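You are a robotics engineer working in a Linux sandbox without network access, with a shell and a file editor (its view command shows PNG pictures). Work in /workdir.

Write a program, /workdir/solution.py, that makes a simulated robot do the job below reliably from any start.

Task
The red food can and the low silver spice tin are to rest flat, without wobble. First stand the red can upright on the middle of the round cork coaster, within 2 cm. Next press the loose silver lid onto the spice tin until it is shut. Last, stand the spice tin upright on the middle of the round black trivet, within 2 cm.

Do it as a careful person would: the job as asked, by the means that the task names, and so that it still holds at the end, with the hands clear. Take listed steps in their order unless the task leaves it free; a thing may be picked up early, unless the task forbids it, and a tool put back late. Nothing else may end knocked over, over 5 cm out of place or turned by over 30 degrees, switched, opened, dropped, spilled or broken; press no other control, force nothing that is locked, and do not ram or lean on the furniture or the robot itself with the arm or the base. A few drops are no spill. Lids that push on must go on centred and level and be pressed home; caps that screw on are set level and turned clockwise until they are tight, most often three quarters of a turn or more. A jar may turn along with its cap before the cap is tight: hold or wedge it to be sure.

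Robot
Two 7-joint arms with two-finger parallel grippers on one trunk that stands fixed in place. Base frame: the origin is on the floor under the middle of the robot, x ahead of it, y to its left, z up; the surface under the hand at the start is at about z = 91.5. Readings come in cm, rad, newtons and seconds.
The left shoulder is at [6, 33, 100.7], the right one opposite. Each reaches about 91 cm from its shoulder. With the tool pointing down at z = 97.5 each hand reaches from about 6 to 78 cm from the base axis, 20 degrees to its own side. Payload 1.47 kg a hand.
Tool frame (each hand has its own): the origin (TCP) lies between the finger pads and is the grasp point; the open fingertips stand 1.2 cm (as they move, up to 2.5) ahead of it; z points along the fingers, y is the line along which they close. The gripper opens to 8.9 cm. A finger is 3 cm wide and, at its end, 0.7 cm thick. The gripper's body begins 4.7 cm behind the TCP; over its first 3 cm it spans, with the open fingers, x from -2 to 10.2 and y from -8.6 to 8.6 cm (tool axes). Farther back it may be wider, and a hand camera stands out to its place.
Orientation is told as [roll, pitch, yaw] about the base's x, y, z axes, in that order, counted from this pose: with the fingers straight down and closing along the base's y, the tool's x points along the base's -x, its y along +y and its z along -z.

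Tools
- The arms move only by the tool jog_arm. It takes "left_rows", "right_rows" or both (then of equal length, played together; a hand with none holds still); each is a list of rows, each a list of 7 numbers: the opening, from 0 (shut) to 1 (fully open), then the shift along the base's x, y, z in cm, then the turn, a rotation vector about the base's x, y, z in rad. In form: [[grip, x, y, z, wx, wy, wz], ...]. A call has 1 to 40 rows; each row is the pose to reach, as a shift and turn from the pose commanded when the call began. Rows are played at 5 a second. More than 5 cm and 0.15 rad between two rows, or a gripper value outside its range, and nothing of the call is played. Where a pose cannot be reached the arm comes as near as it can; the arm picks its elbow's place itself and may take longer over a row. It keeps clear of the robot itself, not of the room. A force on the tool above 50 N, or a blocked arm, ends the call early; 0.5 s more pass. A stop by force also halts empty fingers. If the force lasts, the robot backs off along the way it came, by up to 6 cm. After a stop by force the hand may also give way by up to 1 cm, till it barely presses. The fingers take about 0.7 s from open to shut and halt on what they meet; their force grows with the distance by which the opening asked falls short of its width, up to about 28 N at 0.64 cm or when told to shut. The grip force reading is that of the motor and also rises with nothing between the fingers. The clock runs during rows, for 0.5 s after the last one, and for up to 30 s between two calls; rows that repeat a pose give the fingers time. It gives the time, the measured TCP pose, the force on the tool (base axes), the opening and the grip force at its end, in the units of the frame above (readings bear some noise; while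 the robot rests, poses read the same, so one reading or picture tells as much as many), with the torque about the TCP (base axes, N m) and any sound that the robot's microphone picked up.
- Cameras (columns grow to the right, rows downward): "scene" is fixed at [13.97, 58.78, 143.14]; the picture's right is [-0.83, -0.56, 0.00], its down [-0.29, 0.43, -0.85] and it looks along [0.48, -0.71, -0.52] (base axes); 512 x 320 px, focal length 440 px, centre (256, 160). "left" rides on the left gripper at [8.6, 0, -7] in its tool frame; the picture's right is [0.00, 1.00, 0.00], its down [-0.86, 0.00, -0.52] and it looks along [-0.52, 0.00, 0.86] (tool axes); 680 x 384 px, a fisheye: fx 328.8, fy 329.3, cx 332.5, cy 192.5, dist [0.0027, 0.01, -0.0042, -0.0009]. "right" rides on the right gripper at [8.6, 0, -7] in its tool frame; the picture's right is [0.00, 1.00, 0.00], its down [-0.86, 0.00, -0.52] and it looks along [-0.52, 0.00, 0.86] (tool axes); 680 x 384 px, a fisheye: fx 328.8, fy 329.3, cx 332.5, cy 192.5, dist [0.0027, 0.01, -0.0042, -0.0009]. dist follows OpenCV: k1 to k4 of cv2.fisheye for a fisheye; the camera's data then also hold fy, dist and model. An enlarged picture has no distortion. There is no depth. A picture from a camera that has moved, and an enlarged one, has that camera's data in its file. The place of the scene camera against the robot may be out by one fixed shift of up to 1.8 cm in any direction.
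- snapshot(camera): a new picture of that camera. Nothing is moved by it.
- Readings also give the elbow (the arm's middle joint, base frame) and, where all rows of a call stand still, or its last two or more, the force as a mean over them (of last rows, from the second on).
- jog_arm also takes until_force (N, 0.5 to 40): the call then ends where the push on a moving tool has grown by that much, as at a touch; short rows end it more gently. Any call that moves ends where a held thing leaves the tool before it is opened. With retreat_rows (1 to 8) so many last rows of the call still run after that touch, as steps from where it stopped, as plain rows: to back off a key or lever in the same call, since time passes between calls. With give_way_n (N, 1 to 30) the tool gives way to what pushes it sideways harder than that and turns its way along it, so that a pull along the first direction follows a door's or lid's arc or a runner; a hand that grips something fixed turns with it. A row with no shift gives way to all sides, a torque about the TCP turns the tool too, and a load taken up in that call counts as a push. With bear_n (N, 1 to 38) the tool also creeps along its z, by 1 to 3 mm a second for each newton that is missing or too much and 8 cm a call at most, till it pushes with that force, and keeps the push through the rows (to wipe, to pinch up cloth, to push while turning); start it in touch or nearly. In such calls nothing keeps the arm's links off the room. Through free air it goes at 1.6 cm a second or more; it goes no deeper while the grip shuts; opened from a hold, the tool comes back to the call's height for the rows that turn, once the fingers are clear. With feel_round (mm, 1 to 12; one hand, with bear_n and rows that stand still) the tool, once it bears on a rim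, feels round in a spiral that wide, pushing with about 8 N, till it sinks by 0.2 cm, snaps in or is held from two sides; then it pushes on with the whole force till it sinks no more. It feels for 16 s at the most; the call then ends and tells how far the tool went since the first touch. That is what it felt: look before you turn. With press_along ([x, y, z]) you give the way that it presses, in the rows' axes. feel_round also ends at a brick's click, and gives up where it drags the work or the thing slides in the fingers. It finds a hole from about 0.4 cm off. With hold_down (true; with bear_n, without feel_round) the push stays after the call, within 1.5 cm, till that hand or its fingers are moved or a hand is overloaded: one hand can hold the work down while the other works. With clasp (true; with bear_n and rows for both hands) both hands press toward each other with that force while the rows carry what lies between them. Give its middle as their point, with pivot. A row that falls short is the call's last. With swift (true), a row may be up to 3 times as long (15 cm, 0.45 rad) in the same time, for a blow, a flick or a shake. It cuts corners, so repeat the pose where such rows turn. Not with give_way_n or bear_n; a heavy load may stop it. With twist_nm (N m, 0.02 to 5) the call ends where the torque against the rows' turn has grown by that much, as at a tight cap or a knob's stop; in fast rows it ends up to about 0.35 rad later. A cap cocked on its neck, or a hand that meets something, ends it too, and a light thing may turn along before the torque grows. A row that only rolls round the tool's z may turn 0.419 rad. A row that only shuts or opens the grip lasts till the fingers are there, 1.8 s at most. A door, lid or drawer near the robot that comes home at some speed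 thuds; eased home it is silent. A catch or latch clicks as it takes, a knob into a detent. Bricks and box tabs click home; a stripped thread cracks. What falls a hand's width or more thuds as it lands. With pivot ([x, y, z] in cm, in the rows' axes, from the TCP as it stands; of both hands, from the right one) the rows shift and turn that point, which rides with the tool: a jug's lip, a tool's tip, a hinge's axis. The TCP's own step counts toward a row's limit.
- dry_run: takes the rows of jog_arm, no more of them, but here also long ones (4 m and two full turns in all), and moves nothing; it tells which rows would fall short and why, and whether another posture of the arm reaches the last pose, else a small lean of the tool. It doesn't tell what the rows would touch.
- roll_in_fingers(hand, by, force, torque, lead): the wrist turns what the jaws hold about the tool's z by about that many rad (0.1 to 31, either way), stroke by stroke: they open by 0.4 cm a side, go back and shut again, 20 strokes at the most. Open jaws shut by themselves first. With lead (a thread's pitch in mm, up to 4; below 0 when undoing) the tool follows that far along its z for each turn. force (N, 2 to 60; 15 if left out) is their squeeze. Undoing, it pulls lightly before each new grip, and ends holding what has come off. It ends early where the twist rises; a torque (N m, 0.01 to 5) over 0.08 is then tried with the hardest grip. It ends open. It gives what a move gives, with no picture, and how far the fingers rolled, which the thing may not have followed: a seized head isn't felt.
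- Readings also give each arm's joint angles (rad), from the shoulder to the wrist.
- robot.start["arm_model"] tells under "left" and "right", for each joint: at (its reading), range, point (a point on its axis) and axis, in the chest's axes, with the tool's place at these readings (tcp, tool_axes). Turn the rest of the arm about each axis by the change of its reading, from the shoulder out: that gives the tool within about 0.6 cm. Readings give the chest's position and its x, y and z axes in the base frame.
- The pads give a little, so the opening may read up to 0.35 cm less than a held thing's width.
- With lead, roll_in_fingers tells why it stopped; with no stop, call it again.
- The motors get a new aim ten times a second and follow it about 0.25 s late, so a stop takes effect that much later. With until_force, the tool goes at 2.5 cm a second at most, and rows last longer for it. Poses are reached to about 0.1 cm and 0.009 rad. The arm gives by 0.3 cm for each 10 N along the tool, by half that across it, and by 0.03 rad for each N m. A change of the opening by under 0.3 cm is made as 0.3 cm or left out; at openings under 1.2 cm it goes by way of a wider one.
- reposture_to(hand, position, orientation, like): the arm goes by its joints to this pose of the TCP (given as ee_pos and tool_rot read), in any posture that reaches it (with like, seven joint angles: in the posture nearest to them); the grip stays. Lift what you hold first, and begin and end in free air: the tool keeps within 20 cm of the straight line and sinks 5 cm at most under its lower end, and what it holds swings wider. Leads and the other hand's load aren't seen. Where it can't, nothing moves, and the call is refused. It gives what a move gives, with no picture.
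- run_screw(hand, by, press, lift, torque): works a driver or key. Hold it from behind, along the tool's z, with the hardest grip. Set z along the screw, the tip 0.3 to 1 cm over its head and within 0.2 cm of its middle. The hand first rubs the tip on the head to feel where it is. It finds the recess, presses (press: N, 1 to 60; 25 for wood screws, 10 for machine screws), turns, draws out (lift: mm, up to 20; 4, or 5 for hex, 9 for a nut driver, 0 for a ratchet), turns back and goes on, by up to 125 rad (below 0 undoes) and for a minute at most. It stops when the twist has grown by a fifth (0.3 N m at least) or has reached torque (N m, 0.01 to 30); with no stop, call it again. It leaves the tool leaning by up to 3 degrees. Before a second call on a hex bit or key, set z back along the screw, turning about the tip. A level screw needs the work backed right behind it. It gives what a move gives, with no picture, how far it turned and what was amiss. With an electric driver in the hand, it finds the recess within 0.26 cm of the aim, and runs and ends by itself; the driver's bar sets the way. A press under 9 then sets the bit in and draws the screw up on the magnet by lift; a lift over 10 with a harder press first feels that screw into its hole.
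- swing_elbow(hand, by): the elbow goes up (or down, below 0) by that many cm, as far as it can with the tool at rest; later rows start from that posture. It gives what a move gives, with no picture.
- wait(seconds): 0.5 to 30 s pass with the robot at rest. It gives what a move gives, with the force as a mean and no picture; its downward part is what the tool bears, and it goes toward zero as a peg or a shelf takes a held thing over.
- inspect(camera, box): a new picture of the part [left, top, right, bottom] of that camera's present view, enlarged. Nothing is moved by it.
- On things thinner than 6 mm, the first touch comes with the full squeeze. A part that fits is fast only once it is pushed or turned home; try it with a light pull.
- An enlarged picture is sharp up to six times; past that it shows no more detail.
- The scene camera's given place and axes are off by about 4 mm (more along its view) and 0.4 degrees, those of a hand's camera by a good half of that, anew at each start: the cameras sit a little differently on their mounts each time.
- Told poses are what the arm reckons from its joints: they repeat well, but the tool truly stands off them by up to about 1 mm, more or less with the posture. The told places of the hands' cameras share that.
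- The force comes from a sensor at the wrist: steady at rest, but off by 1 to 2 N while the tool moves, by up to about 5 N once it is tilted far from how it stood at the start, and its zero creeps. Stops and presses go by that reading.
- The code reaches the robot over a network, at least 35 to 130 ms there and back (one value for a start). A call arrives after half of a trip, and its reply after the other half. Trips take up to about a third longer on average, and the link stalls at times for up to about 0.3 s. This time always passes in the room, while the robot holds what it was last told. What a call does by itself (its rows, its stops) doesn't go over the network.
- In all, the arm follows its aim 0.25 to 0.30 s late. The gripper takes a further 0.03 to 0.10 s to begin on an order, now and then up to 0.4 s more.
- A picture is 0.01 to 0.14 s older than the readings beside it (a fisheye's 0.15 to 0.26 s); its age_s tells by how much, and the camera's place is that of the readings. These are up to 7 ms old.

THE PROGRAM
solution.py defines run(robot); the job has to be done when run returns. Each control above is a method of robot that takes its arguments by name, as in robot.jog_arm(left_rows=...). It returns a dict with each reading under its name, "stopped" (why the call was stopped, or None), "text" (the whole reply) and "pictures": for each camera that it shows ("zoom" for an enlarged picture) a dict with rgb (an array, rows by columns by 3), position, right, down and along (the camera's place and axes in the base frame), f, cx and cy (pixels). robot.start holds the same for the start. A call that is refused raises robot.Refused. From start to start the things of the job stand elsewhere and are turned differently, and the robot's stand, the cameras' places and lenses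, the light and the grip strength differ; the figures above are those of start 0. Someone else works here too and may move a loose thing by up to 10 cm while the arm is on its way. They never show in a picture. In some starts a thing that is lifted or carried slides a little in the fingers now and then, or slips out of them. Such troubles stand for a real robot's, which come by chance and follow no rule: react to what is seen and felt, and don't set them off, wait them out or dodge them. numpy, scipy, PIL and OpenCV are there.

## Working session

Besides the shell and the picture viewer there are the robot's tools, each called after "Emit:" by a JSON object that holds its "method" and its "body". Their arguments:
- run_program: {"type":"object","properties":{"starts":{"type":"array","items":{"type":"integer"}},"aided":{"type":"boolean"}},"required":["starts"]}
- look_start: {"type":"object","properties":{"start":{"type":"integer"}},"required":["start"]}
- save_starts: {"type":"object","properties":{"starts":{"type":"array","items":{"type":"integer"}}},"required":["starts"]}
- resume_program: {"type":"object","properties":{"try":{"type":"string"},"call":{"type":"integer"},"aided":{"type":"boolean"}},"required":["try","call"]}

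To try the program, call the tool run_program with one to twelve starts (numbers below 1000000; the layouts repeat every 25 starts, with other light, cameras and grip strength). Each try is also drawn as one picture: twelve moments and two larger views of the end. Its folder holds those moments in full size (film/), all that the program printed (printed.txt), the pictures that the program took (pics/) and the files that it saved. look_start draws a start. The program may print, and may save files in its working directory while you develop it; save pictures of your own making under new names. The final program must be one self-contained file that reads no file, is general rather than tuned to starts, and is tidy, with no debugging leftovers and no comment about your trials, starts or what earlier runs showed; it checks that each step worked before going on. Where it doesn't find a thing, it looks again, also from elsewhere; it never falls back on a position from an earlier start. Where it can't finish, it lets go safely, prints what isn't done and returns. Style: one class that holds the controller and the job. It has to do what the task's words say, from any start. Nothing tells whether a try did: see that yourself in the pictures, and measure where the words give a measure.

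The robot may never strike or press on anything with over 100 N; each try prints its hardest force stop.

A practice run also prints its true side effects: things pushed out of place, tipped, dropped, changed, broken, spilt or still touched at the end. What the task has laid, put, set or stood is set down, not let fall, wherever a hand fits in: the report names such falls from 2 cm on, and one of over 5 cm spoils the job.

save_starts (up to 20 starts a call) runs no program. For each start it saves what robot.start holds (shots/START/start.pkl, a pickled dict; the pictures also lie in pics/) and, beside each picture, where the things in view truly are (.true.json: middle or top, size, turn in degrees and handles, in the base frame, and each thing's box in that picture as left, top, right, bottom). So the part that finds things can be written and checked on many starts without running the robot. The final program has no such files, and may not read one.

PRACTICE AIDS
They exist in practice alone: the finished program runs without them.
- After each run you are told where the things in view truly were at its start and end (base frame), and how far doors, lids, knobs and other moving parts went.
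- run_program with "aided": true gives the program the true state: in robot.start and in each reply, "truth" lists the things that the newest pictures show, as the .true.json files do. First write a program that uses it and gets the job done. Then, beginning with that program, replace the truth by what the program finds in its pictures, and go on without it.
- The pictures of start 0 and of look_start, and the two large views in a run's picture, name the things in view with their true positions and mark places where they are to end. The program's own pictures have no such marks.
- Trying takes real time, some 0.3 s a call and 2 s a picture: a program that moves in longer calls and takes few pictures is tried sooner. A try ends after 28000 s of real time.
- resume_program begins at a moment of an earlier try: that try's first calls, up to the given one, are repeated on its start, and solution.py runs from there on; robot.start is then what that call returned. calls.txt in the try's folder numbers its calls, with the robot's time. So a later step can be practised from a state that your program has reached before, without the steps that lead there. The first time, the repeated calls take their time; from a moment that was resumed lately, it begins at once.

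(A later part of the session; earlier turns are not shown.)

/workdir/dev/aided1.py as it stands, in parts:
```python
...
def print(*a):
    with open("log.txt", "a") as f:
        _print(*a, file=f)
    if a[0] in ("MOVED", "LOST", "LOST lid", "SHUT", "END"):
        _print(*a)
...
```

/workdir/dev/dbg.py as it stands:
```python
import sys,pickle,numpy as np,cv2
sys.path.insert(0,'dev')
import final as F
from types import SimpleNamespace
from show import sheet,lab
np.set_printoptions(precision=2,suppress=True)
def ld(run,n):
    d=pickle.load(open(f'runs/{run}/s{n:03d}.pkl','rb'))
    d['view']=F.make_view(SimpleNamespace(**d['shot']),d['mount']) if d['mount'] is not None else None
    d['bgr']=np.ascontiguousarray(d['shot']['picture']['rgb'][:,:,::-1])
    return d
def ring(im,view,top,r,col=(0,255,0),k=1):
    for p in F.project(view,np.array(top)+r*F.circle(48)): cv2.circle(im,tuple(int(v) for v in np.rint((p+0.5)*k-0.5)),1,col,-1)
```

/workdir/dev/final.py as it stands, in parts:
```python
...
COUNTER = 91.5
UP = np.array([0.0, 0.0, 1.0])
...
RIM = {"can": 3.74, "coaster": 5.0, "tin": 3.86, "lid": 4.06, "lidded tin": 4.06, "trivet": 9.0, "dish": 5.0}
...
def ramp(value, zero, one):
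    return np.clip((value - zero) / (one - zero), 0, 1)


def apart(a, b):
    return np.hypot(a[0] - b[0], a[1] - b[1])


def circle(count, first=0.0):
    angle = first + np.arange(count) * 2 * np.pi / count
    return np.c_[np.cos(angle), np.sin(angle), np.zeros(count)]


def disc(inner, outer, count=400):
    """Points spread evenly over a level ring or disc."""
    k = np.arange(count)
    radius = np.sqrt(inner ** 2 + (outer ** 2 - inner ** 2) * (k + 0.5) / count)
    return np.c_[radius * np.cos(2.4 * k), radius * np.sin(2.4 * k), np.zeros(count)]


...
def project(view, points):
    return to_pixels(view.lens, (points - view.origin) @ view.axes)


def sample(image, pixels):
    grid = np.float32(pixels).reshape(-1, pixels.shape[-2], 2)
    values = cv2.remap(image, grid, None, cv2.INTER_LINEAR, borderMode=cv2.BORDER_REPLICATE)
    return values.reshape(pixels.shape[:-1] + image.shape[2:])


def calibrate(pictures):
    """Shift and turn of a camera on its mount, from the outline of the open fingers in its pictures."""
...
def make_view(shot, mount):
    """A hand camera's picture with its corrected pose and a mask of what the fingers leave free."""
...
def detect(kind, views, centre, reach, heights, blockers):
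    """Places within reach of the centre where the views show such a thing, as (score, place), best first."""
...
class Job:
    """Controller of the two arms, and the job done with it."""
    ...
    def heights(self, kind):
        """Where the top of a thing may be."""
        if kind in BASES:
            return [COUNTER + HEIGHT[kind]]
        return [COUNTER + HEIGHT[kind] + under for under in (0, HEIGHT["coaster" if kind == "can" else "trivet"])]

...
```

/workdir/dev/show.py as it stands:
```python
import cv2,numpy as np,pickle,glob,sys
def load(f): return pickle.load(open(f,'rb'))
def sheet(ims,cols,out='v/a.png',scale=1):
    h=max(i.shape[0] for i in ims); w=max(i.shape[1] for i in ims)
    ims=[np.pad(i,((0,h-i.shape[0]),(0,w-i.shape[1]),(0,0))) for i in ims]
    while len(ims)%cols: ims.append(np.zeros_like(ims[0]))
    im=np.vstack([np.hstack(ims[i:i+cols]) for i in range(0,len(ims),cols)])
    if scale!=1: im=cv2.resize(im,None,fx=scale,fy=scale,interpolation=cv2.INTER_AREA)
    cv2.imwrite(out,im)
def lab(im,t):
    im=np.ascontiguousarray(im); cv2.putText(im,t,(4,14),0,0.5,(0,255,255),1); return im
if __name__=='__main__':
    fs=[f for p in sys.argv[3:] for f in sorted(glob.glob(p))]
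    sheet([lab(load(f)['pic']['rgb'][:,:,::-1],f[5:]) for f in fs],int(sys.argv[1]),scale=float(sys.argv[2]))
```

Emit:
{"method": "run_program", "body": {"starts": [300,301,302,303,304,307,308,310], "aided": true}}

```text
start 300: the program ran to its end; ended at 190 s after 156 calls; force stops 0; side effects: none; picture: runs/014_start300/film.png
truly, at the start (base frame, cm): can of tomatoes middle [54.0, 17.7, 97.8], turned -90.0 degrees; cork coaster middle [53.0, 20.0, 91.9], turned -90.0 degrees; spice tin middle [65.0, 16.4, 93.8], turned 138.0 degrees; trivet middle [51.3, -42.9, 92.4], turned -160.0 degrees; spice tin lid middle [64.0, 3.0, 92.1], turned -90.0 degrees
truly, at the end (base frame, cm): can of tomatoes middle [53.3, 20.0, 97.8], turned -88.0 degrees; cork coaster middle [53.1, 20.0, 91.9], turned -90.0 degrees; spice tin middle [65.8, 17.1, 93.8], turned 138.0 degrees; trivet middle [51.3, -42.9, 92.4], turned -160.0 degrees
truly, parts that move: linen drawer slides from 0 (shut) to 360 (open) mm: 0 at the start, 0 to 0 on the way, 0 at the end; utensil drawer slides from 0 (shut) to 360 (open) mm: 0 at the start, 0 to 0 on the way, 0 at the end; cookbook cover turns from 0 (shut) to 175 (open) degrees: 0 at the start, 0 to 0 on the way, 0 at the end
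Not done: the tin is not shut; the tin is not on the middle of the trivet.

start 301: the program ran to its end; ended at 241 s after 182 calls; force stops 0; side effects: none; picture: runs/014_start301/film.png
truly, at the start (base frame, cm): can of tomatoes middle [49.0, 17.7, 97.8], turned -90.0 degrees; cork coaster middle [48.0, 20.0, 91.9], turned -90.0 degrees; spice tin middle [56.7, -12.6, 93.8], turned 37.0 degrees; trivet middle [57.1, -38.0, 92.4], turned -15.0 degrees; spice tin lid middle [59.0, 3.0, 92.1], turned -90.0 degrees; empty ramekin middle [72.1, 13.7, 94.1], turned -90.0 degrees
truly, at the end (base frame, cm): can of tomatoes middle [46.8, 20.5, 97.8], turned -87.0 degrees; cork coaster middle [47.3, 20.3, 91.9], turned -90.0 degrees; spice tin middle [57.4, -38.6, 95.6], turned 13.0 degrees; trivet middle [57.1, -38.0, 92.4], turned -15.0 degrees; spice tin lid middle [57.5, -38.6, 97.6], turned -90.0 degrees
truly, parts that move: linen drawer slides from 0 (shut) to 360 (open) mm: 0 at the start, 0 to 0 on the way, 0 at the end; utensil drawer slides from 0 (shut) to 360 (open) mm: 0 at the start, 0 to 0 on the way, 0 at the end; cookbook cover turns from 0 (shut) to 175 (open) degrees: 0 at the start, 0 to 0 on the way, 0 at the end; first chapters of the cookbook turns from 0 (shut) to 165 (open) degrees: 0 at the start, 0 to 0 on the way, 0 at the end
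Done.

start 302: the program ran to its end; ended at 243 s after 193 calls; force stops 0; side effects: none; picture: runs/014_start302/film.png
truly, at the start (base frame, cm): can of tomatoes middle [49.0, 27.7, 97.8], turned -90.0 degrees; cork coaster middle [48.0, 30.0, 91.9], turned -90.0 degrees; spice tin middle [72.5, 9.2, 93.8], turned -155.0 degrees; trivet middle [50.8, -18.4, 92.4], turned 11.0 degrees; spice tin lid middle [59.0, 13.0, 92.1], turned -90.0 degrees
truly, at the end (base frame, cm): can of tomatoes middle [48.3, 30.0, 97.8], turned -86.0 degrees; cork coaster middle [48.0, 30.0, 91.9], turned -90.0 degrees; spice tin middle [51.1, -18.9, 95.6], turned -164.0 degrees; trivet middle [50.8, -18.4, 92.4], turned 11.0 degrees; spice tin lid middle [51.1, -18.9, 97.6], turned -108.0 degrees
truly, parts that move: utensil drawer slides from 0 (shut) to 360 (open) mm: 0 at the start, 0 to 0 on the way, 0 at the end; cookbook cover turns from 0 (shut) to 175 (open) degrees: 0 at the start, 0 to 0 on the way, 0 at the end; first chapters of the cookbook turns from 0 (shut) to 165 (open) degrees: 0 at the start, 0 to 0 on the way, 0 at the end; linen drawer slides from 0 (shut) to 360 (open) mm: 0 at the start, 0 to 0 on the way, 0 at the end
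Done.

start 303: the program ran to its end; ended at 319 s after 233 calls; force stops 0; side effects: none; picture: runs/014_start303/film.png
truly, at the start (base frame, cm): can of tomatoes middle [54.0, 22.7, 97.8], turned -90.0 degrees; cork coaster middle [53.0, 25.0, 91.9], turned -90.0 degrees; spice tin middle [77.7, -0.9, 93.8], turned -1.0 degrees; trivet middle [50.4, -23.2, 92.4], turned -125.0 degrees; spice tin lid middle [64.0, 8.0, 92.1], turned -90.0 degrees
truly, at the end (base frame, cm): can of tomatoes middle [53.4, 25.0, 97.8], turned -88.0 degrees; cork coaster middle [53.0, 25.0, 91.9], turned -90.0 degrees; spice tin middle [50.9, -23.2, 95.6], turned -28.0 degrees; trivet middle [50.4, -23.2, 92.4], turned -125.0 degrees; spice tin lid middle [50.9, -23.2, 97.6], turned 166.0 degrees
truly, parts that move: utensil drawer slides from 0 (shut) to 360 (open) mm: 0 at the start, 0 to 0 on the way, 0 at the end; linen drawer slides from 0 (shut) to 360 (open) mm: 0 at the start, 0 to 0 on the way, 0 at the end
Done.

start 304: the program ran to its end; ended at 263 s after 208 calls; force stops 0; side effects: none; picture: runs/014_start304/film.png
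truly, at the start (base frame, cm): can of tomatoes middle [54.0, 22.7, 97.8], turned -90.0 degrees; cork coaster middle [53.0, 25.0, 91.9], turned -90.0 degrees; spice tin middle [65.7, 18.6, 93.8], turned 85.0 degrees; trivet middle [63.0, -41.8, 92.4], turned -97.0 degrees; spice tin lid middle [64.0, 8.0, 92.1], turned -90.0 degrees
truly, at the end (base frame, cm): can of tomatoes middle [53.2, 25.1, 97.8], turned -88.0 degrees; cork coaster middle [53.0, 25.0, 91.9], turned -90.0 degrees; spice tin middle [63.5, -41.7, 95.6], turned 38.0 degrees; trivet middle [63.0, -41.8, 92.4], turned -97.0 degrees; spice tin lid middle [63.5, -41.7, 97.6], turned -179.0 degrees
truly, parts that move: utensil drawer slides from 0 (shut) to 360 (open) mm: 0 at the start, 0 to 0 on the way, 0 at the end; linen drawer slides from 0 (shut) to 360 (open) mm: 0 at the start, 0 to 0 on the way, 0 at the end; cookbook cover turns from 0 (shut) to 175 (open) degrees: 0 at the start, 0 to 0 on the way, 0 at the end
Done.

start 307: the program ran to its end; ended at 256 s after 207 calls; force stops 0; side effects: none; picture: runs/014_start307/film.png
truly, at the start (base frame, cm): can of tomatoes middle [54.0, 22.7, 97.8], turned -90.0 degrees; cork coaster middle [53.0, 25.0, 91.9], turned -90.0 degrees; spice tin middle [62.7, -7.5, 93.8], turned -38.0 degrees; trivet middle [52.6, -35.8, 92.4], turned 107.0 degrees; spice tin lid middle [64.0, 8.0, 92.1], turned -90.0 degrees
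truly, at the end (base frame, cm): can of tomatoes middle [53.3, 25.1, 97.8], turned -89.0 degrees; cork coaster middle [53.0, 25.3, 91.9], turned -89.0 degrees; spice tin middle [57.3, -3.6, 93.8], turned -18.0 degrees; trivet middle [52.6, -35.8, 92.4], turned 107.0 degrees
truly, parts that move: utensil drawer slides from 0 (shut) to 360 (open) mm: 0 at the start, 0 to 0 on the way, 0 at the end; linen drawer slides from 0 (shut) to 360 (open) mm: 0 at the start, 0 to 0 on the way, 0 at the end; cookbook cover turns from 0 (shut) to 175 (open) degrees: 0 at the start, 0 to 0 on the way, 0 at the end
Not done: the tin is not shut; the tin is not on the middle of the trivet.

start 308: the program ran to its end; ended at 514 s after 330 calls; force stops 0; side effects: none; picture: runs/014_start308/film.png
truly, at the start (base frame, cm): can of tomatoes middle [22.1, 61.3, 97.8], turned -45.0 degrees; cork coaster middle [19.8, 62.2, 91.9], turned -45.0 degrees; spice tin middle [32.4, 50.9, 93.8], turned -143.0 degrees; trivet middle [57.4, 16.9, 92.4], turned 160.0 degrees; cornbread middle [20.8, 97.5, 94.1]; cast-iron skillet middle [14.1, 102.8, 94.4], turned 142.0 degrees; utensil drawer middle [16.6, 74.3, 78.4], slid to 0.0 (shut 0.0, open 36.0); empty ramekin middle [41.3, 74.8, 94.1], turned -45.0 degrees; honey ramekin middle [38.6, 87.4, 94.1], turned -45.0 degrees; honey dipper middle [41.2, 89.2, 96.2], turned -47.0 degrees; spice tin lid middle [39.6, 58.0, 92.1], turned -45.0 degrees
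truly, at the end (base frame, cm): can of tomatoes middle [19.7, 62.5, 97.8], turned -35.0 degrees; cork coaster middle [19.7, 62.3, 91.9], turned -45.0 degrees; spice tin middle [33.8, 50.2, 93.8], turned -156.0 degrees; trivet middle [57.4, 16.9, 92.4], turned 160.0 degrees; spice tin lid middle [28.2, 50.2, 94.6], turned -69.0 degrees; empty ramekin middle [41.3, 74.8, 94.1], turned -45.0 degrees; empty ramekin middle [65.7, 51.6, 94.1], turned -45.0 degrees
truly, parts that move: utensil drawer slides from 0 (shut) to 360 (open) mm: 0 at the start, 0 to 0 on the way, 0 at the end; linen drawer slides from 0 (shut) to 360 (open) mm: 0 at the start, 0 to 0 on the way, 0 at the end; cookbook cover turns from 0 (shut) to 175 (open) degrees: 0 at the start, 0 to 0 on the way, 0 at the end
Not done: the tin is not shut; the tin is not on the middle of the trivet.

start 310: the program ran to its end; ended at 418 s after 291 calls; force stops 0; side effects: cookbook tipped; cookbook was pushed out of place; picture: runs/014_start310/film.png
truly, at the start (base frame, cm): can of tomatoes middle [39.0, 17.7, 97.8], turned -90.0 degrees; cork coaster middle [38.0, 20.0, 91.9], turned -90.0 degrees; spice tin middle [62.8, -5.2, 93.8], turned -158.0 degrees; trivet middle [44.5, -16.8, 92.4], turned 174.0 degrees; spice tin lid middle [49.0, 3.0, 92.1], turned -90.0 degrees; empty ramekin middle [63.0, -20.0, 94.1], turned -90.0 degrees; empty ramekin middle [62.1, 13.7, 94.1], turned -90.0 degrees; teaspoon middle [65.9, -30.7, 95.5], turned 56.0 degrees; mustard ramekin middle [64.4, -32.7, 94.1], turned -90.0 degrees
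truly, at the end (base frame, cm): can of tomatoes middle [38.3, 19.7, 97.8], turned -85.0 degrees; cork coaster middle [38.0, 20.0, 91.9], turned -90.0 degrees; spice tin middle [63.0, -5.0, 93.8], turned -162.0 degrees; trivet middle [44.5, -16.8, 92.4], turned 174.0 degrees; cornbread middle [63.7, 44.2, 94.1]; cast-iron skillet middle [62.7, 52.7, 94.4], turned 97.0 degrees; teaspoon middle [65.9, -30.7, 95.5], turned 56.0 degrees; mustard ramekin middle [64.4, -32.7, 94.1], turned -90.0 degrees; utensil drawer middle [44.3, 30.7, 78.4], slid to 0.0 (shut 0.0, open 36.0)
truly, parts that move: cookbook cover turns from 0 (shut) to 175 (open) degrees: 0 at the start, 0 to 0 on the way, -0 at the end; first chapters of the cookbook turns from 0 (shut) to 165 (open) degrees: 0 at the start, 0 to 0 on the way, -0 at the end; utensil drawer slides from 0 (shut) to 360 (open) mm: 0 at the start, 0 to 0 on the way, 0 at the end; linen drawer slides from 0 (shut) to 360 (open) mm: 0 at the start, 0 to 0 on the way, 0 at the end
Not done: the tin is not shut; the tin is not on the middle of the trivet.
```

```bash
cd /workdir && python3 dev/summ.py 014
```

```text
014_start300 survey 1 1 (0.44, 'can') picks 2 snap 0 seat [[]] 
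   67.4:@ DROP can [53.65, 18.47, 105.34] 7.48  sink[can]2.24,0.67 
   108.3:@ DROP lid [63.84, 17.4, 99.14] 0.0  108.3:seat_lid=F 109.4:! stopped in row 4 (left hand): the held thing left the tool; the commanded pose is now the measured one  [] [([63.72, 17.61, 101.84], 0.0)] 117.0:peer left lidded tin 122.8:visit=F 125.7:peer left lidded tin 131.7:visit=F 134.8:peer left lidded tin 141.0:visit=F 143.9:peer left lidded tin 149.9:visit=F 152.8:peer left lidded tin 158.8:visit=F 161.7:peer left lidded tin 167.7:visit=F 170.8:peer left lidded tin 176.8:visit=F 179.8:peer left lidded tin 185.8:visit=F
014_start301 survey 1 1 (0.42, 'coaster') picks 4 snap 1 seat [[96.93]] 
   66.1:@ DROP can [48.7, 18.49, 105.23] 7.48  sink[can]2.24,0.19 69.1:peer left coaster 
   118.0:@ DROP lid [59.04, 2.82, 96.42] 0.0  118.0:bring=F 
   214.2:@ DROP lidded tin [56.99, -28.16, 100.25] 8.47  sink[lidded tin]2.24,0.29 217.3:holds=F 217.3:bring=F
014_start302 survey 1 1 (0.36, 'can') picks 5 snap 1 seat [[97.01]] 
   61.8:@ DROP can [48.97, 27.66, 103.52] 7.44  
   97.5:@ DROP tin [60.87, 1.33, 98.16] 7.76  sink[tin]1.84,0.64 99.7:holds=F 99.7:bring=F 
   125.4:@ DROP lid [58.93, 12.93, 96.87] 0.0  125.4:bring=F 
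   219.1:@ DROP lidded tin [51.03, -18.99, 100.19] 8.28 
014_start303 survey 1 1 (0.3, 'tin') picks 6 snap 1 seat [[96.91]] 
   63.1:@ DROP can [54.01, 22.65, 104.09] 7.43  sink[can]0.88,0.82 
   98.1:@ DROP tin [77.65, -0.92, 97.69] 7.79  sink[tin]1.28,0.90 
   147.7:@ DROP lid [56.02, 2.24, 98.35] 0.0  147.7:bring=F 
   259.5:@ DROP lidded tin [55.55, -5.52, 101.19] 0.0  259.5:bring=F 260.7:! stopped in row 4 (right hand): the held thing left the tool; the commanded pose is now the measured one  [] [([55.41, -5.61, 100.87], 0.0)]
014_start304 survey 1 1 (0.39, 'coaster') picks 5 snap 1 seat [[96.98]] 
   61.0:@ DROP can [54.07, 22.72, 104.3] 7.44  sink[can]0.96,0.81 
   102.9:@ DROP lid [62.25, 15.1, 98.33] 0.0  102.9:bring=F 
   194.4:@ DROP lidded tin [65.27, 7.41, 100.26] 8.16  sink[lidded tin]3.60,0.42 196.4:holds=F 196.4:bring=F
014_start307 survey 2 2 (0.39, 'coaster') picks 4 snap 0 seat [[]] 
   63.3:@ DROP can [53.83, 22.97, 105.42] 7.44  sink[can]2.32,0.61 sink[tin]2.16,0.51 92.0:holds=F 92.0:bring=F 
   112.7:@ DROP tin [62.81, -7.34, 96.65] 7.92  sink[tin]0.56,0.69 
   163.4:@ DROP lid [56.62, -2.09, 99.21] 0.0  163.4:seat_lid=F 164.5:! stopped in row 4 (left hand): the held thing left the tool; the commanded pose is now the measured one  [] [([56.51, -2.1, 101.85], 0.0)] 170.6:peer left lidded tin 181.3:peer=F 181.3:visit=F 216.6:peer left lidded tin 221.7:visit=F 224.5:peer left lidded tin 226.8:visit=F 229.4:peer left lidded tin 231.9:visit=F 234.3:peer left lidded tin 236.8:visit=F 239.3:peer left lidded tin 251.2:peer=F 251.2:visit=F
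014_start308 survey 6 11 (0.43, 'coaster') picks 4 snap 0 seat [] 
   67.9:@ DROP can [20.56, 62.12, 105.32] 7.45  sink[can]1.92,0.67 104.8:! stopped in row 1 (left hand): the held thing left the tool; the commanded pose is now the measured one  [] [([30.43, 49.86, 100.0], 0.0)] 
   104.8:@ DROP lid [30.45, 49.87, 99.58] 0.0  104.8:bring=F 105.8:! stopped in row 3 (left hand): the held thing left the tool; the commanded pose is now the measured one  [] [([30.42, 49.85, 102.2], 0.0)] 112.3:visit=F 118.1:peer left lid 130.9:peer=F 130.9:visit=F 130.9:pick=F 193.4:survey=F 266.9:survey=F 364.5:peer left lid 377.1:peer=F 377.1:visit=F 377.1:pick=F 440.1:survey=F 513.4:survey=F
014_start310 survey 4 6 (0.48, 'can') picks 8 snap 0 seat [] 
   60.3:@ DROP can [38.98, 17.66, 104.49] 7.4  sink[can]1.28,0.81 sink[can]2.24,0.64 68.1:holds=F 68.1:bring=F 
   108.4:@ DROP lid [57.61, -5.85, 99.01] 0.0  108.4:bring=F 109.4:! stopped in row 3 (right hand): the held thing left the tool; the commanded pose is now the measured one  [] [([57.51, -5.81, 101.59], 0.0)] 118.5:peer right lid 124.0:visit=F 124.0:pick=F 129.5:peer right lid 141.3:peer=F 141.3:visit=F 141.3:pick=F 179.8:peer left lidded tin 190.9:peer=F 190.9:visit=F 281.7:reach_for=F 283.9:pick=F 292.9:peer right lid 299.0:visit=F 299.0:pick=F 306.0:peer right lid 317.2:peer=F 317.2:visit=F 317.2:pick=F 400.2:peer left lid 412.9:peer=F 412.9:visit=F 412.9:pick=F
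```

```bash
cd /workdir && grep -E "find_all|> visit|> peer" runs/014_start310/log.txt | awk '$1>140' | sed 's/  */ /g; s/ coaster:.*//' | cut -c1-190 | head -30; python3 - <<'E'
import sys; sys.path.insert(0,'dev')
from dbg import *
import re
ims=[]
for run,t0 in (('014_start300',108.3),('014_start307',163.4),('014_start308',104.8),('014_start310',108.4)):
    L=open(f'runs/{run}/log.txt').read()
    ns=[int(m[2]) for m in re.finditer(r'([\d.]+) +# (\d+)',L) if t0<float(m[1])]
    ims+=[lab(ld(run,n)['bgr'],run[-3:]+' '+str(n)) for n in (ns[0],ns[2],ns[3])]
sheet(ims,3,scale=0.8)
E
```

```text
 168.5 < find_all (view,view,view,view,view,view) = {can:(0.50,[38.5, 19.75, 103.3]) lidded tin:(0.44,[56.8, -2.2, 96.4])
 168.5 > visit left [56.8, -2.2, 93.9, 3.23, 0.0] lidded tin
 179.8 > peer left lidded tin
 214.2 < find_all (view,view,view,view,view,view) = {can:(0.52,[38.5, 19.75, 103.3]) tin:(0.43,[63.25, -5.0, 96.1]) lid:(0.25,[57.55, -2.45, 94.5])
 251.6 < find_all [14] = {can:(0.54,[38.5, 19.5, 103.3]) tin:(0.40,[63.25, -4.75, 96.1]) lid:(0.34,[57.05, -1.95, 94.5])
 251.6 > visit right [63.25, -4.75, 96.95, -2.51, 0.0] tin
 272.7 > visit right [57.05, -1.95, 94.95, -0.5, 0.0] lid
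 283.9 > visit right [62.97, -4.94, 96.95, -2.68, 0.0] tin
 289.5 > visit right [57.14, -2.26, 94.95, -3.47, 0.0] lid
 292.9 > peer right lid
 299.0 > visit right [62.99, -4.93, 96.95, -2.68, 0.0] tin
 302.5 > visit right [58.5, -2.86, 97.34, -3.49, 0.0] lid
 306.0 > peer right lid
 344.5 < find_all (view,view,view,view,view,view) = {can:(0.52,[38.5, 19.75, 103.3]) tin:(0.43,[63.5, -5.0, 96.1]) lid:(0.16,[33.05, 33.05, 92.7])
 381.6 < find_all [14] = {can:(0.54,[38.5, 19.5, 103.3]) tin:(0.40,[63.25, -4.75, 96.1]) lid:(0.23,[87.05, 54.3, 94.5])
 381.6 > visit left [88.04, 54.56, 95.65, 3.4, 0.75] lid
 400.2 > peer left lid
```

View /workdir/v/a.png

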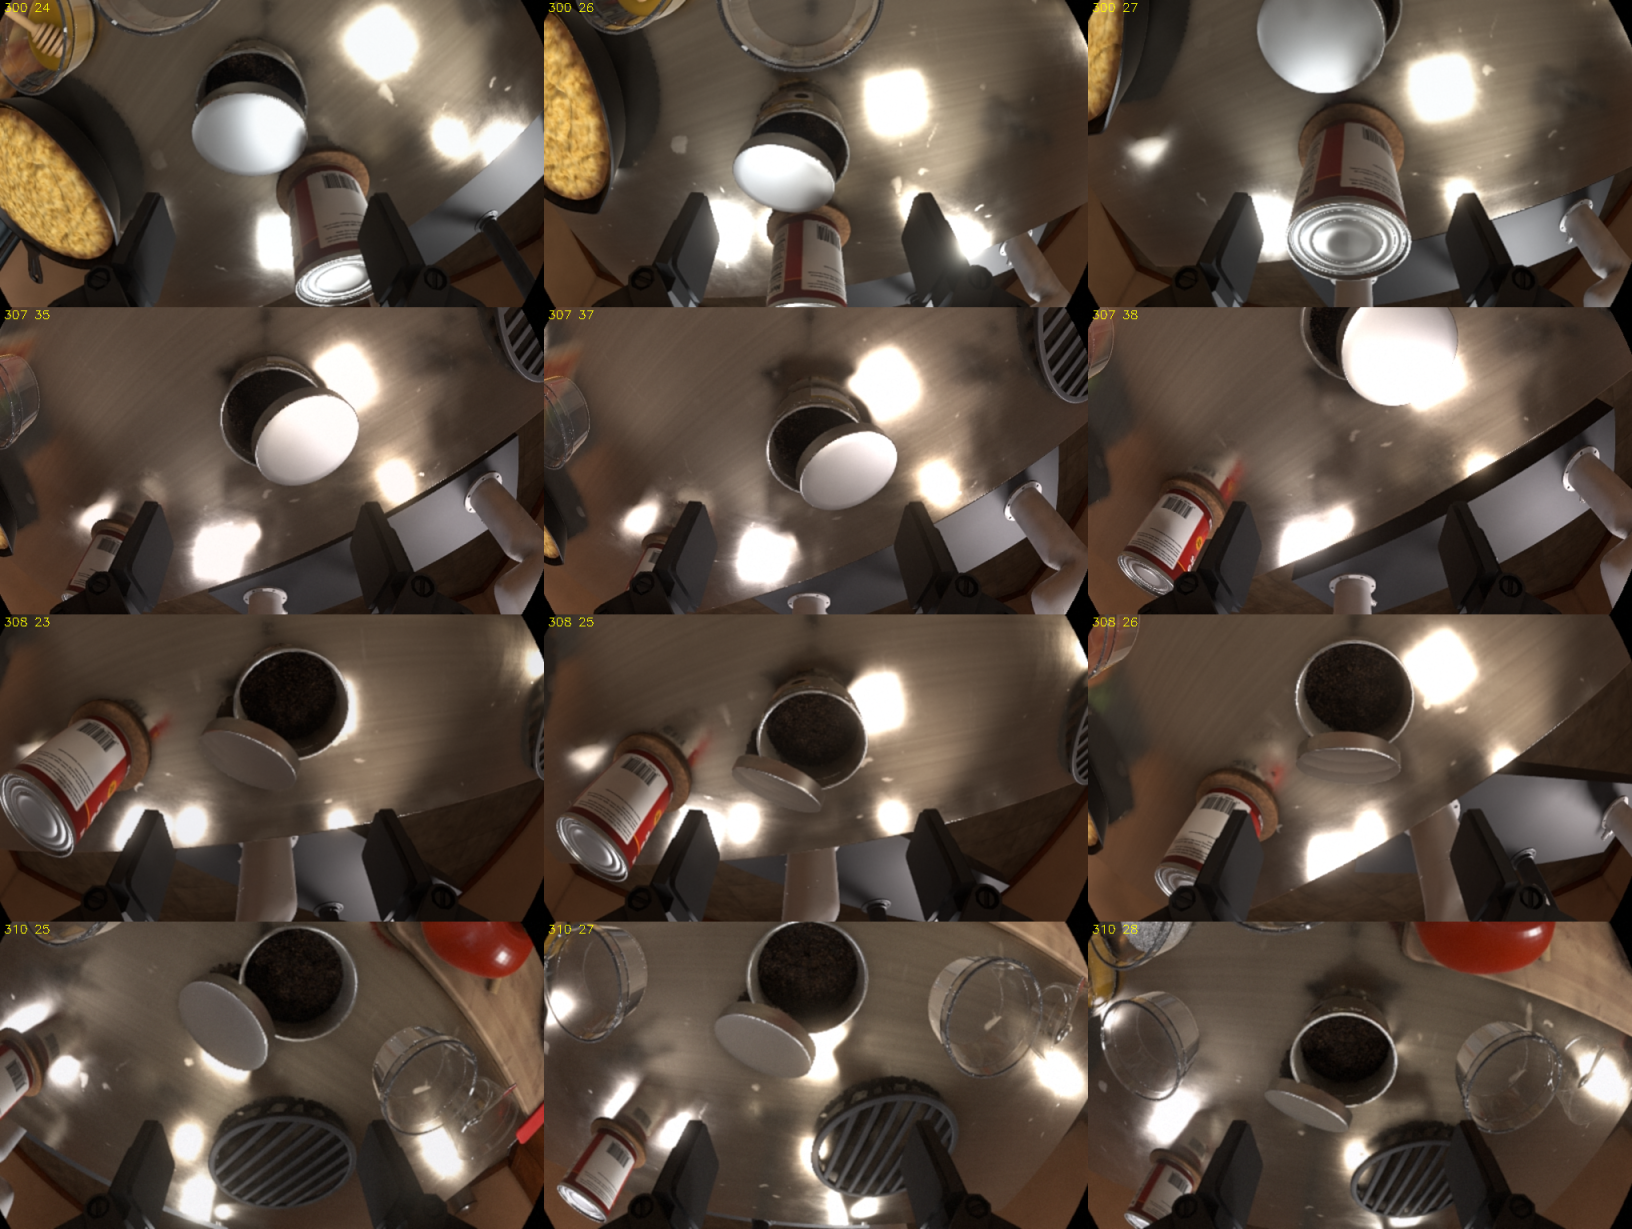

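```bash
cd /workdir && nproc && cat > dev/t10.py <<'E'
from dbg import *
import glob,re,ast
from multiprocessing import Pool
def one(run):
    L=open(f'runs/{run}/log.txt').read()
    first=L[:L.index('< survey')]
    n=len(re.findall(r'# \d+',first))
    line=re.search(r'< survey = True (.*?) dishes (.*) mount (.*)',L)
    pl={k.strip():np.array(ast.literal_eval(v)) for k,v in re.findall(r'([a-z ]+):(\[.*?\])',line[1])}
    ds=[pickle.load(open(f'runs/{run}/s{i:03d}.pkl','rb')) for i in range(1,9)]
    mount={h:F.calibrate([d['shot']['picture'] for d in ds if d['shot']['hand']==h]) for h in F.HANDS}
    views=[F.make_view(SimpleNamespace(**d['shot']),mount[d['shot']['hand']]) for d in ds]
    out=[];bl={}
    for k in ('can','lidded tin','tin','lid','coaster','trivet'):
        r=F.detect(k,views,(45,5),68,F.Job.heights(None,k),bl)
        t=max([s for s,p in r if k in pl and F.apart(p,pl[k])<2.5],default=0)
        f=max([(s,p) for s,p in r if k not in pl or F.apart(p,pl[k])>2.5],default=(0,np.zeros(3)),key=lambda x:x[0])
        out.append(f"{k[:7]} {t:.2f}/{f[0]:.2f}"+(f"@{f[1][0]:.0f},{f[1][1]:.0f}" if f[0]>0.15 else ""))
        if k in pl: bl[k]=pl[k]
    return run[-3:]+' '+' | '.join(out)
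cv2.setNumThreads(1)
with Pool(4) as p:
    for l in p.map(one,[r[5:] for r in sorted(glob.glob('runs/01[1-4]_*'))]): print(l)
E
OMP_NUM_THREADS=1 timeout 560 python3 dev/t10.py
```

```text
2
202 can 0.31/0.02 | lidded  0.00/0.05 | tin 0.40/0.15 | lid 0.46/0.16@72,-10 | coaster 0.47/0.01 | trivet 0.58/0.05
203 can 0.40/0.07 | lidded  0.00/0.13 | tin 0.30/0.10 | lid 0.48/0.19@77,-15 | coaster 0.44/0.02 | trivet 0.53/0.02
204 can 0.34/0.07 | lidded  0.00/0.11 | tin 0.49/0.16@70,71 | lid 0.47/0.20@77,-15 | coaster 0.40/0.00 | trivet 0.41/0.05
205 can 0.43/0.06 | lidded  0.00/0.09 | tin 0.50/0.14 | lid 0.52/0.18@70,9 | coaster 0.50/0.12 | trivet 0.57/0.09
206 can 0.40/0.05 | lidded  0.00/0.05 | tin 0.42/0.18@84,-2 | lid 0.52/0.22@72,-10 | coaster 0.52/0.03 | trivet 0.57/0.06
207 can 0.47/0.03 | lidded  0.00/0.17@62,8 | tin 0.53/0.14 | lid 0.50/0.16@62,-8 | coaster 0.44/0.07 | trivet 0.49/0.14
208 can 0.50/0.13 | lidded  0.00/0.34@40,57 | tin 0.54/0.18@72,70 | lid 0.49/0.16@65,51 | coaster 0.42/0.02 | trivet 0.53/0.00
209 can 0.50/0.07 | lidded  0.00/0.17@36,34 | tin 0.36/0.17@84,-12 | lid 0.60/0.20@86,0 | coaster 0.35/0.05 | trivet 0.57/0.02
210 can 0.44/0.07 | lidded  0.00/0.20@82,54 | tin 0.52/0.22@84,6 | lid 0.63/0.22@87,54 | coaster 0.51/0.05 | trivet 0.60/0.04
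211 can 0.34/0.08 | lidded  0.00/0.15 | tin 0.44/0.14 | lid 0.48/0.20@71,8 | coaster 0.43/0.15 | trivet 0.56/0.03
212 can 0.37/0.03 | lidded  0.00/0.10 | tin 0.60/0.18@66,70 | lid 0.53/0.15 | coaster 0.48/0.07 | trivet 0.50/0.06
213 can 0.43/0.04 | lidded  0.00/0.12 | tin 0.34/0.15 | lid 0.50/0.16@90,18 | coaster 0.29/0.02 | trivet 0.54/0.01
214 can 0.35/0.07 | lidded  0.00/0.11 | tin 0.32/0.16@69,71 | lid 0.44/0.14 | coaster 0.39/0.02 | trivet 0.52/0.00
215 can 0.46/0.05 | lidded  0.00/0.10 | tin 0.59/0.17@66,70 | lid 0.51/0.20@86,6 | coaster 0.38/0.04 | trivet 0.53/0.09
216 can 0.48/0.05 | lidded  0.00/0.14 | tin 0.39/0.19@85,-12 | lid 0.52/0.24@86,0 | coaster 0.33/0.05 | trivet 0.52/0.03
217 can 0.46/0.08 | lidded  0.00/0.09 | tin 0.36/0.20@85,-12 | lid 0.56/0.16@86,0 | coaster 0.33/0.04 | trivet 0.52/0.07
218 can 0.37/0.08 | lidded  0.00/0.09 | tin 0.50/0.16@69,71 | lid 0.44/0.19@77,-15 | coaster 0.41/0.08 | trivet 0.42/0.00
219 can 0.32/0.05 | lidded  0.00/0.14 | tin 0.37/0.09 | lid 0.52/0.20@84,23 | coaster 0.48/0.05 | trivet 0.54/0.06
220 can 0.47/0.07 | lidded  0.00/0.14 | tin 0.36/0.17@69,68 | lid 0.52/0.19@77,-19 | coaster 0.53/0.02 | trivet 0.51/0.13
221 can 0.43/0.06 | lidded  0.00/0.11 | tin 0.51/0.15@69,68 | lid 0.40/0.15 | coaster 0.52/0.04 | trivet 0.58/0.10
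222 can 0.43/0.06 | lidded  0.00/0.06 | tin 0.30/0.13 | lid 0.46/0.16@77,-15 | coaster 0.43/0.02 | trivet 0.37/0.10
223 can 0.41/0.08 | lidded  0.00/0.14 | tin 0.36/0.19@80,64 | lid 0.45/0.24@89,18 | coaster 0.38/0.01 | trivet 0.60/0.12
224 can 0.26/0.05 | lidded  0.00/0.14 | tin 0.26/0.08 | lid 0.45/0.27@90,23 | coaster 0.42/0.01 | trivet 0.52/0.01
225 can 0.46/0.05 | lidded  0.00/0.14 | tin 0.53/0.18@62,16 | lid 0.44/0.17@77,13 | coaster 0.51/0.03 | trivet 0.52/0.01
226 can 0.52/0.06 | lidded  0.00/0.11 | tin 0.56/0.18@66,68 | lid 0.61/0.18@86,1 | coaster 0.36/0.01 | trivet 0.51/0.02
228 can 0.35/0.06 | lidded  0.00/0.17@86,18 | tin 0.33/0.19@80,64 | lid 0.47/0.28@90,18 | coaster 0.43/0.03 | trivet 0.55/0.02
300 can 0.44/0.03 | lidded  0.00/0.17@73,61 | tin 0.52/0.18@78,59 | lid 0.48/0.19@77,-20 | coaster 0.51/0.02 | trivet 0.52/0.01
301 can 0.51/0.02 | lidded  0.00/0.22@82,13 | tin 0.54/0.19@66,68 | lid 0.54/0.27@84,13 | coaster 0.42/0.07 | trivet 0.52/0.10
302 can 0.36/0.06 | lidded  0.00/0.05 | tin 0.47/0.16@83,-3 | lid 0.51/0.16@72,-10 | coaster 0.47/0.02 | trivet 0.58/0.06
303 can 0.46/0.05 | lidded  0.00/0.11 | tin 0.30/0.17@8,-42 | lid 0.49/0.15@77,-15 | coaster 0.45/0.01 | trivet 0.57/0.00
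304 can 0.44/0.05 | lidded  0.00/0.17@73,65 | tin 0.39/0.14 | lid 0.44/0.13 | coaster 0.39/0.04 | trivet 0.39/0.04
307 can 0.40/0.04 | lidded  0.00/0.07 | tin 0.46/0.14 | lid 0.44/0.17@77,-15 | coaster 0.39/0.03 | trivet 0.46/0.02
308 can 0.45/0.21@35,50 | lidded  0.00/0.30@40,57 | tin 0.46/0.20@25,59 | lid 0.45/0.12 | coaster 0.43/0.03 | trivet 0.55/0.00
310 can 0.48/0.06 | lidded  0.00/0.19@83,54 | tin 0.51/0.17@40,20 | lid 0.61/0.14 | coaster 0.49/0.04 | trivet 0.55/0.04
```

```bash
cd /workdir && cat > dev/t11.py <<'E'
from dbg import *
from final import *
from scipy.optimize import differential_evolution
import re,time
def find_askew(views, near):
    """A lid near this place that may lie at any slant: the middle of its top, its upward axis and a score."""
    rim, inside = circle(32), disc(0, 0.85 * RIM["lid"], 24)
    points = np.vstack([(RIM["lid"] - 0.15) * rim, (RIM["lid"] + 0.15) * rim, (RIM["lid"] + 1) * rim, inside])
    images = []
    for view in views:
        grey = cv2.GaussianBlur(view.grey, (0, 0), 1.0)
        warmth = cv2.GaussianBlur(view.colour @ np.float32([1, 0, -1]), (0, 0), 2.0)
        grain = np.hypot(*np.gradient(grey))
        silver = ramp(warmth - np.median(warmth), -0.02, -0.1) * ramp(grain, 0.04, 0.02)
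        images.append(np.float32(np.dstack([grey, silver, view.free])))

    def turns(guesses):
        return Rotation.from_rotvec(np.c_[guesses[3:].T, np.zeros(guesses.shape[1])]).as_matrix()

    def misfit(guesses):
        at = guesses[:3].T[:, None] + points @ turns(guesses).transpose(0, 2, 1)
        total = 0
        for view, image in zip(views, images):
            grey, silver, free = np.moveaxis(sample(image, project(view, at)), -1, 0)
            edge = np.tanh(5 * abs(grey[:, :32] - grey[:, 32:64])) * free[:, 32:64]
            silver = silver * free
            total -= edge.mean(1) + silver[:, 96:].mean(1) - 0.5 * silver[:, 64:96].mean(1)
        return total / len(views) / 2

    bounds = [(near[0] - 8, near[0] + 8), (near[1] - 8, near[1] + 8), (COUNTER + 1, COUNTER + 7), (-1.2, 1.2), (-1.2, 1.2)]
    best = differential_evolution(misfit, bounds, popsize=80, maxiter=80, tol=0.001, seed=SEED, polish=False, vectorized=True, updating="deferred")
    return best.x[:3], turns(best.x[:, None])[0, :, 2], -best.fun
ims=[]
for run,t0,near in (('014_start300',108.3,(63.8,17.4)),('014_start307',163.4,(56.6,-2.1)),('014_start308',104.8,(30.4,49.9)),('014_start310',108.4,(57.6,-5.85)),('014_start304',102.9,(62.25,15.1)),('014_start308',104.8,(45,40))):
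    L=open(f'runs/{run}/log.txt').read()
    ns=[int(m[2]) for m in re.finditer(r'([\d.]+) +# (\d+)',L) if t0<float(m[1])][:5]
    ds=[ld(run,n) for n in (ns[0],ns[2],ns[3],ns[4])]
    for SEED in (0,1):
        t=time.time(); c,n,s=find_askew([d['view'] for d in ds],near)
        print(run,c,'tilt',round(np.degrees(np.arccos(n[2]))),'dir',round(np.degrees(np.arctan2(n[1],n[0]))),round(s,2),round(time.time()-t,1))
    R=Rotation.align_vectors([n],[UP])[0].as_matrix()
    for d in ds:
        im=d['bgr']
        for p in project(d['view'],c+4.06*circle(40)@R.T): cv2.circle(im,tuple(int(v) for v in np.rint(p)),1,(0,255,0),-1)
        ims.append(im[:290,150:530])
sheet(ims,4)
E
python3 dev/t11.py
```

```text
014_start300 [64.34 18.81 96.73] tilt 18 dir 128 0.84 0.6
014_start300 [64.34 18.81 96.72] tilt 17 dir 128 0.84 0.5
014_start307 [54.43 -4.75 96.43] tilt 19 dir -161 0.85 0.6
014_start307 [54.44 -4.74 96.43] tilt 19 dir -161 0.85 0.6
014_start308 [28.31 51.23 98.28] tilt 20 dir -73 0.54 0.9
014_start308 [28.24 51.08 97.97] tilt 13 dir -70 0.54 0.7
014_start310 [57.04 -2.14 94.88] tilt 36 dir 155 0.76 0.6
014_start310 [57.01 -2.15 94.84] tilt 36 dir 155 0.76 0.6
014_start304 [59.82 11.5  92.51] tilt 2 dir 91 0.82 0.7
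014_start304 [59.83 11.5  92.52] tilt 2 dir 99 0.82 0.6
014_start308 [37.12 44.29 92.51] tilt 46 dir -11 0.33 0.7
014_start308 [37.13 44.29 92.5 ] tilt 46 dir -11 0.33 0.7
```

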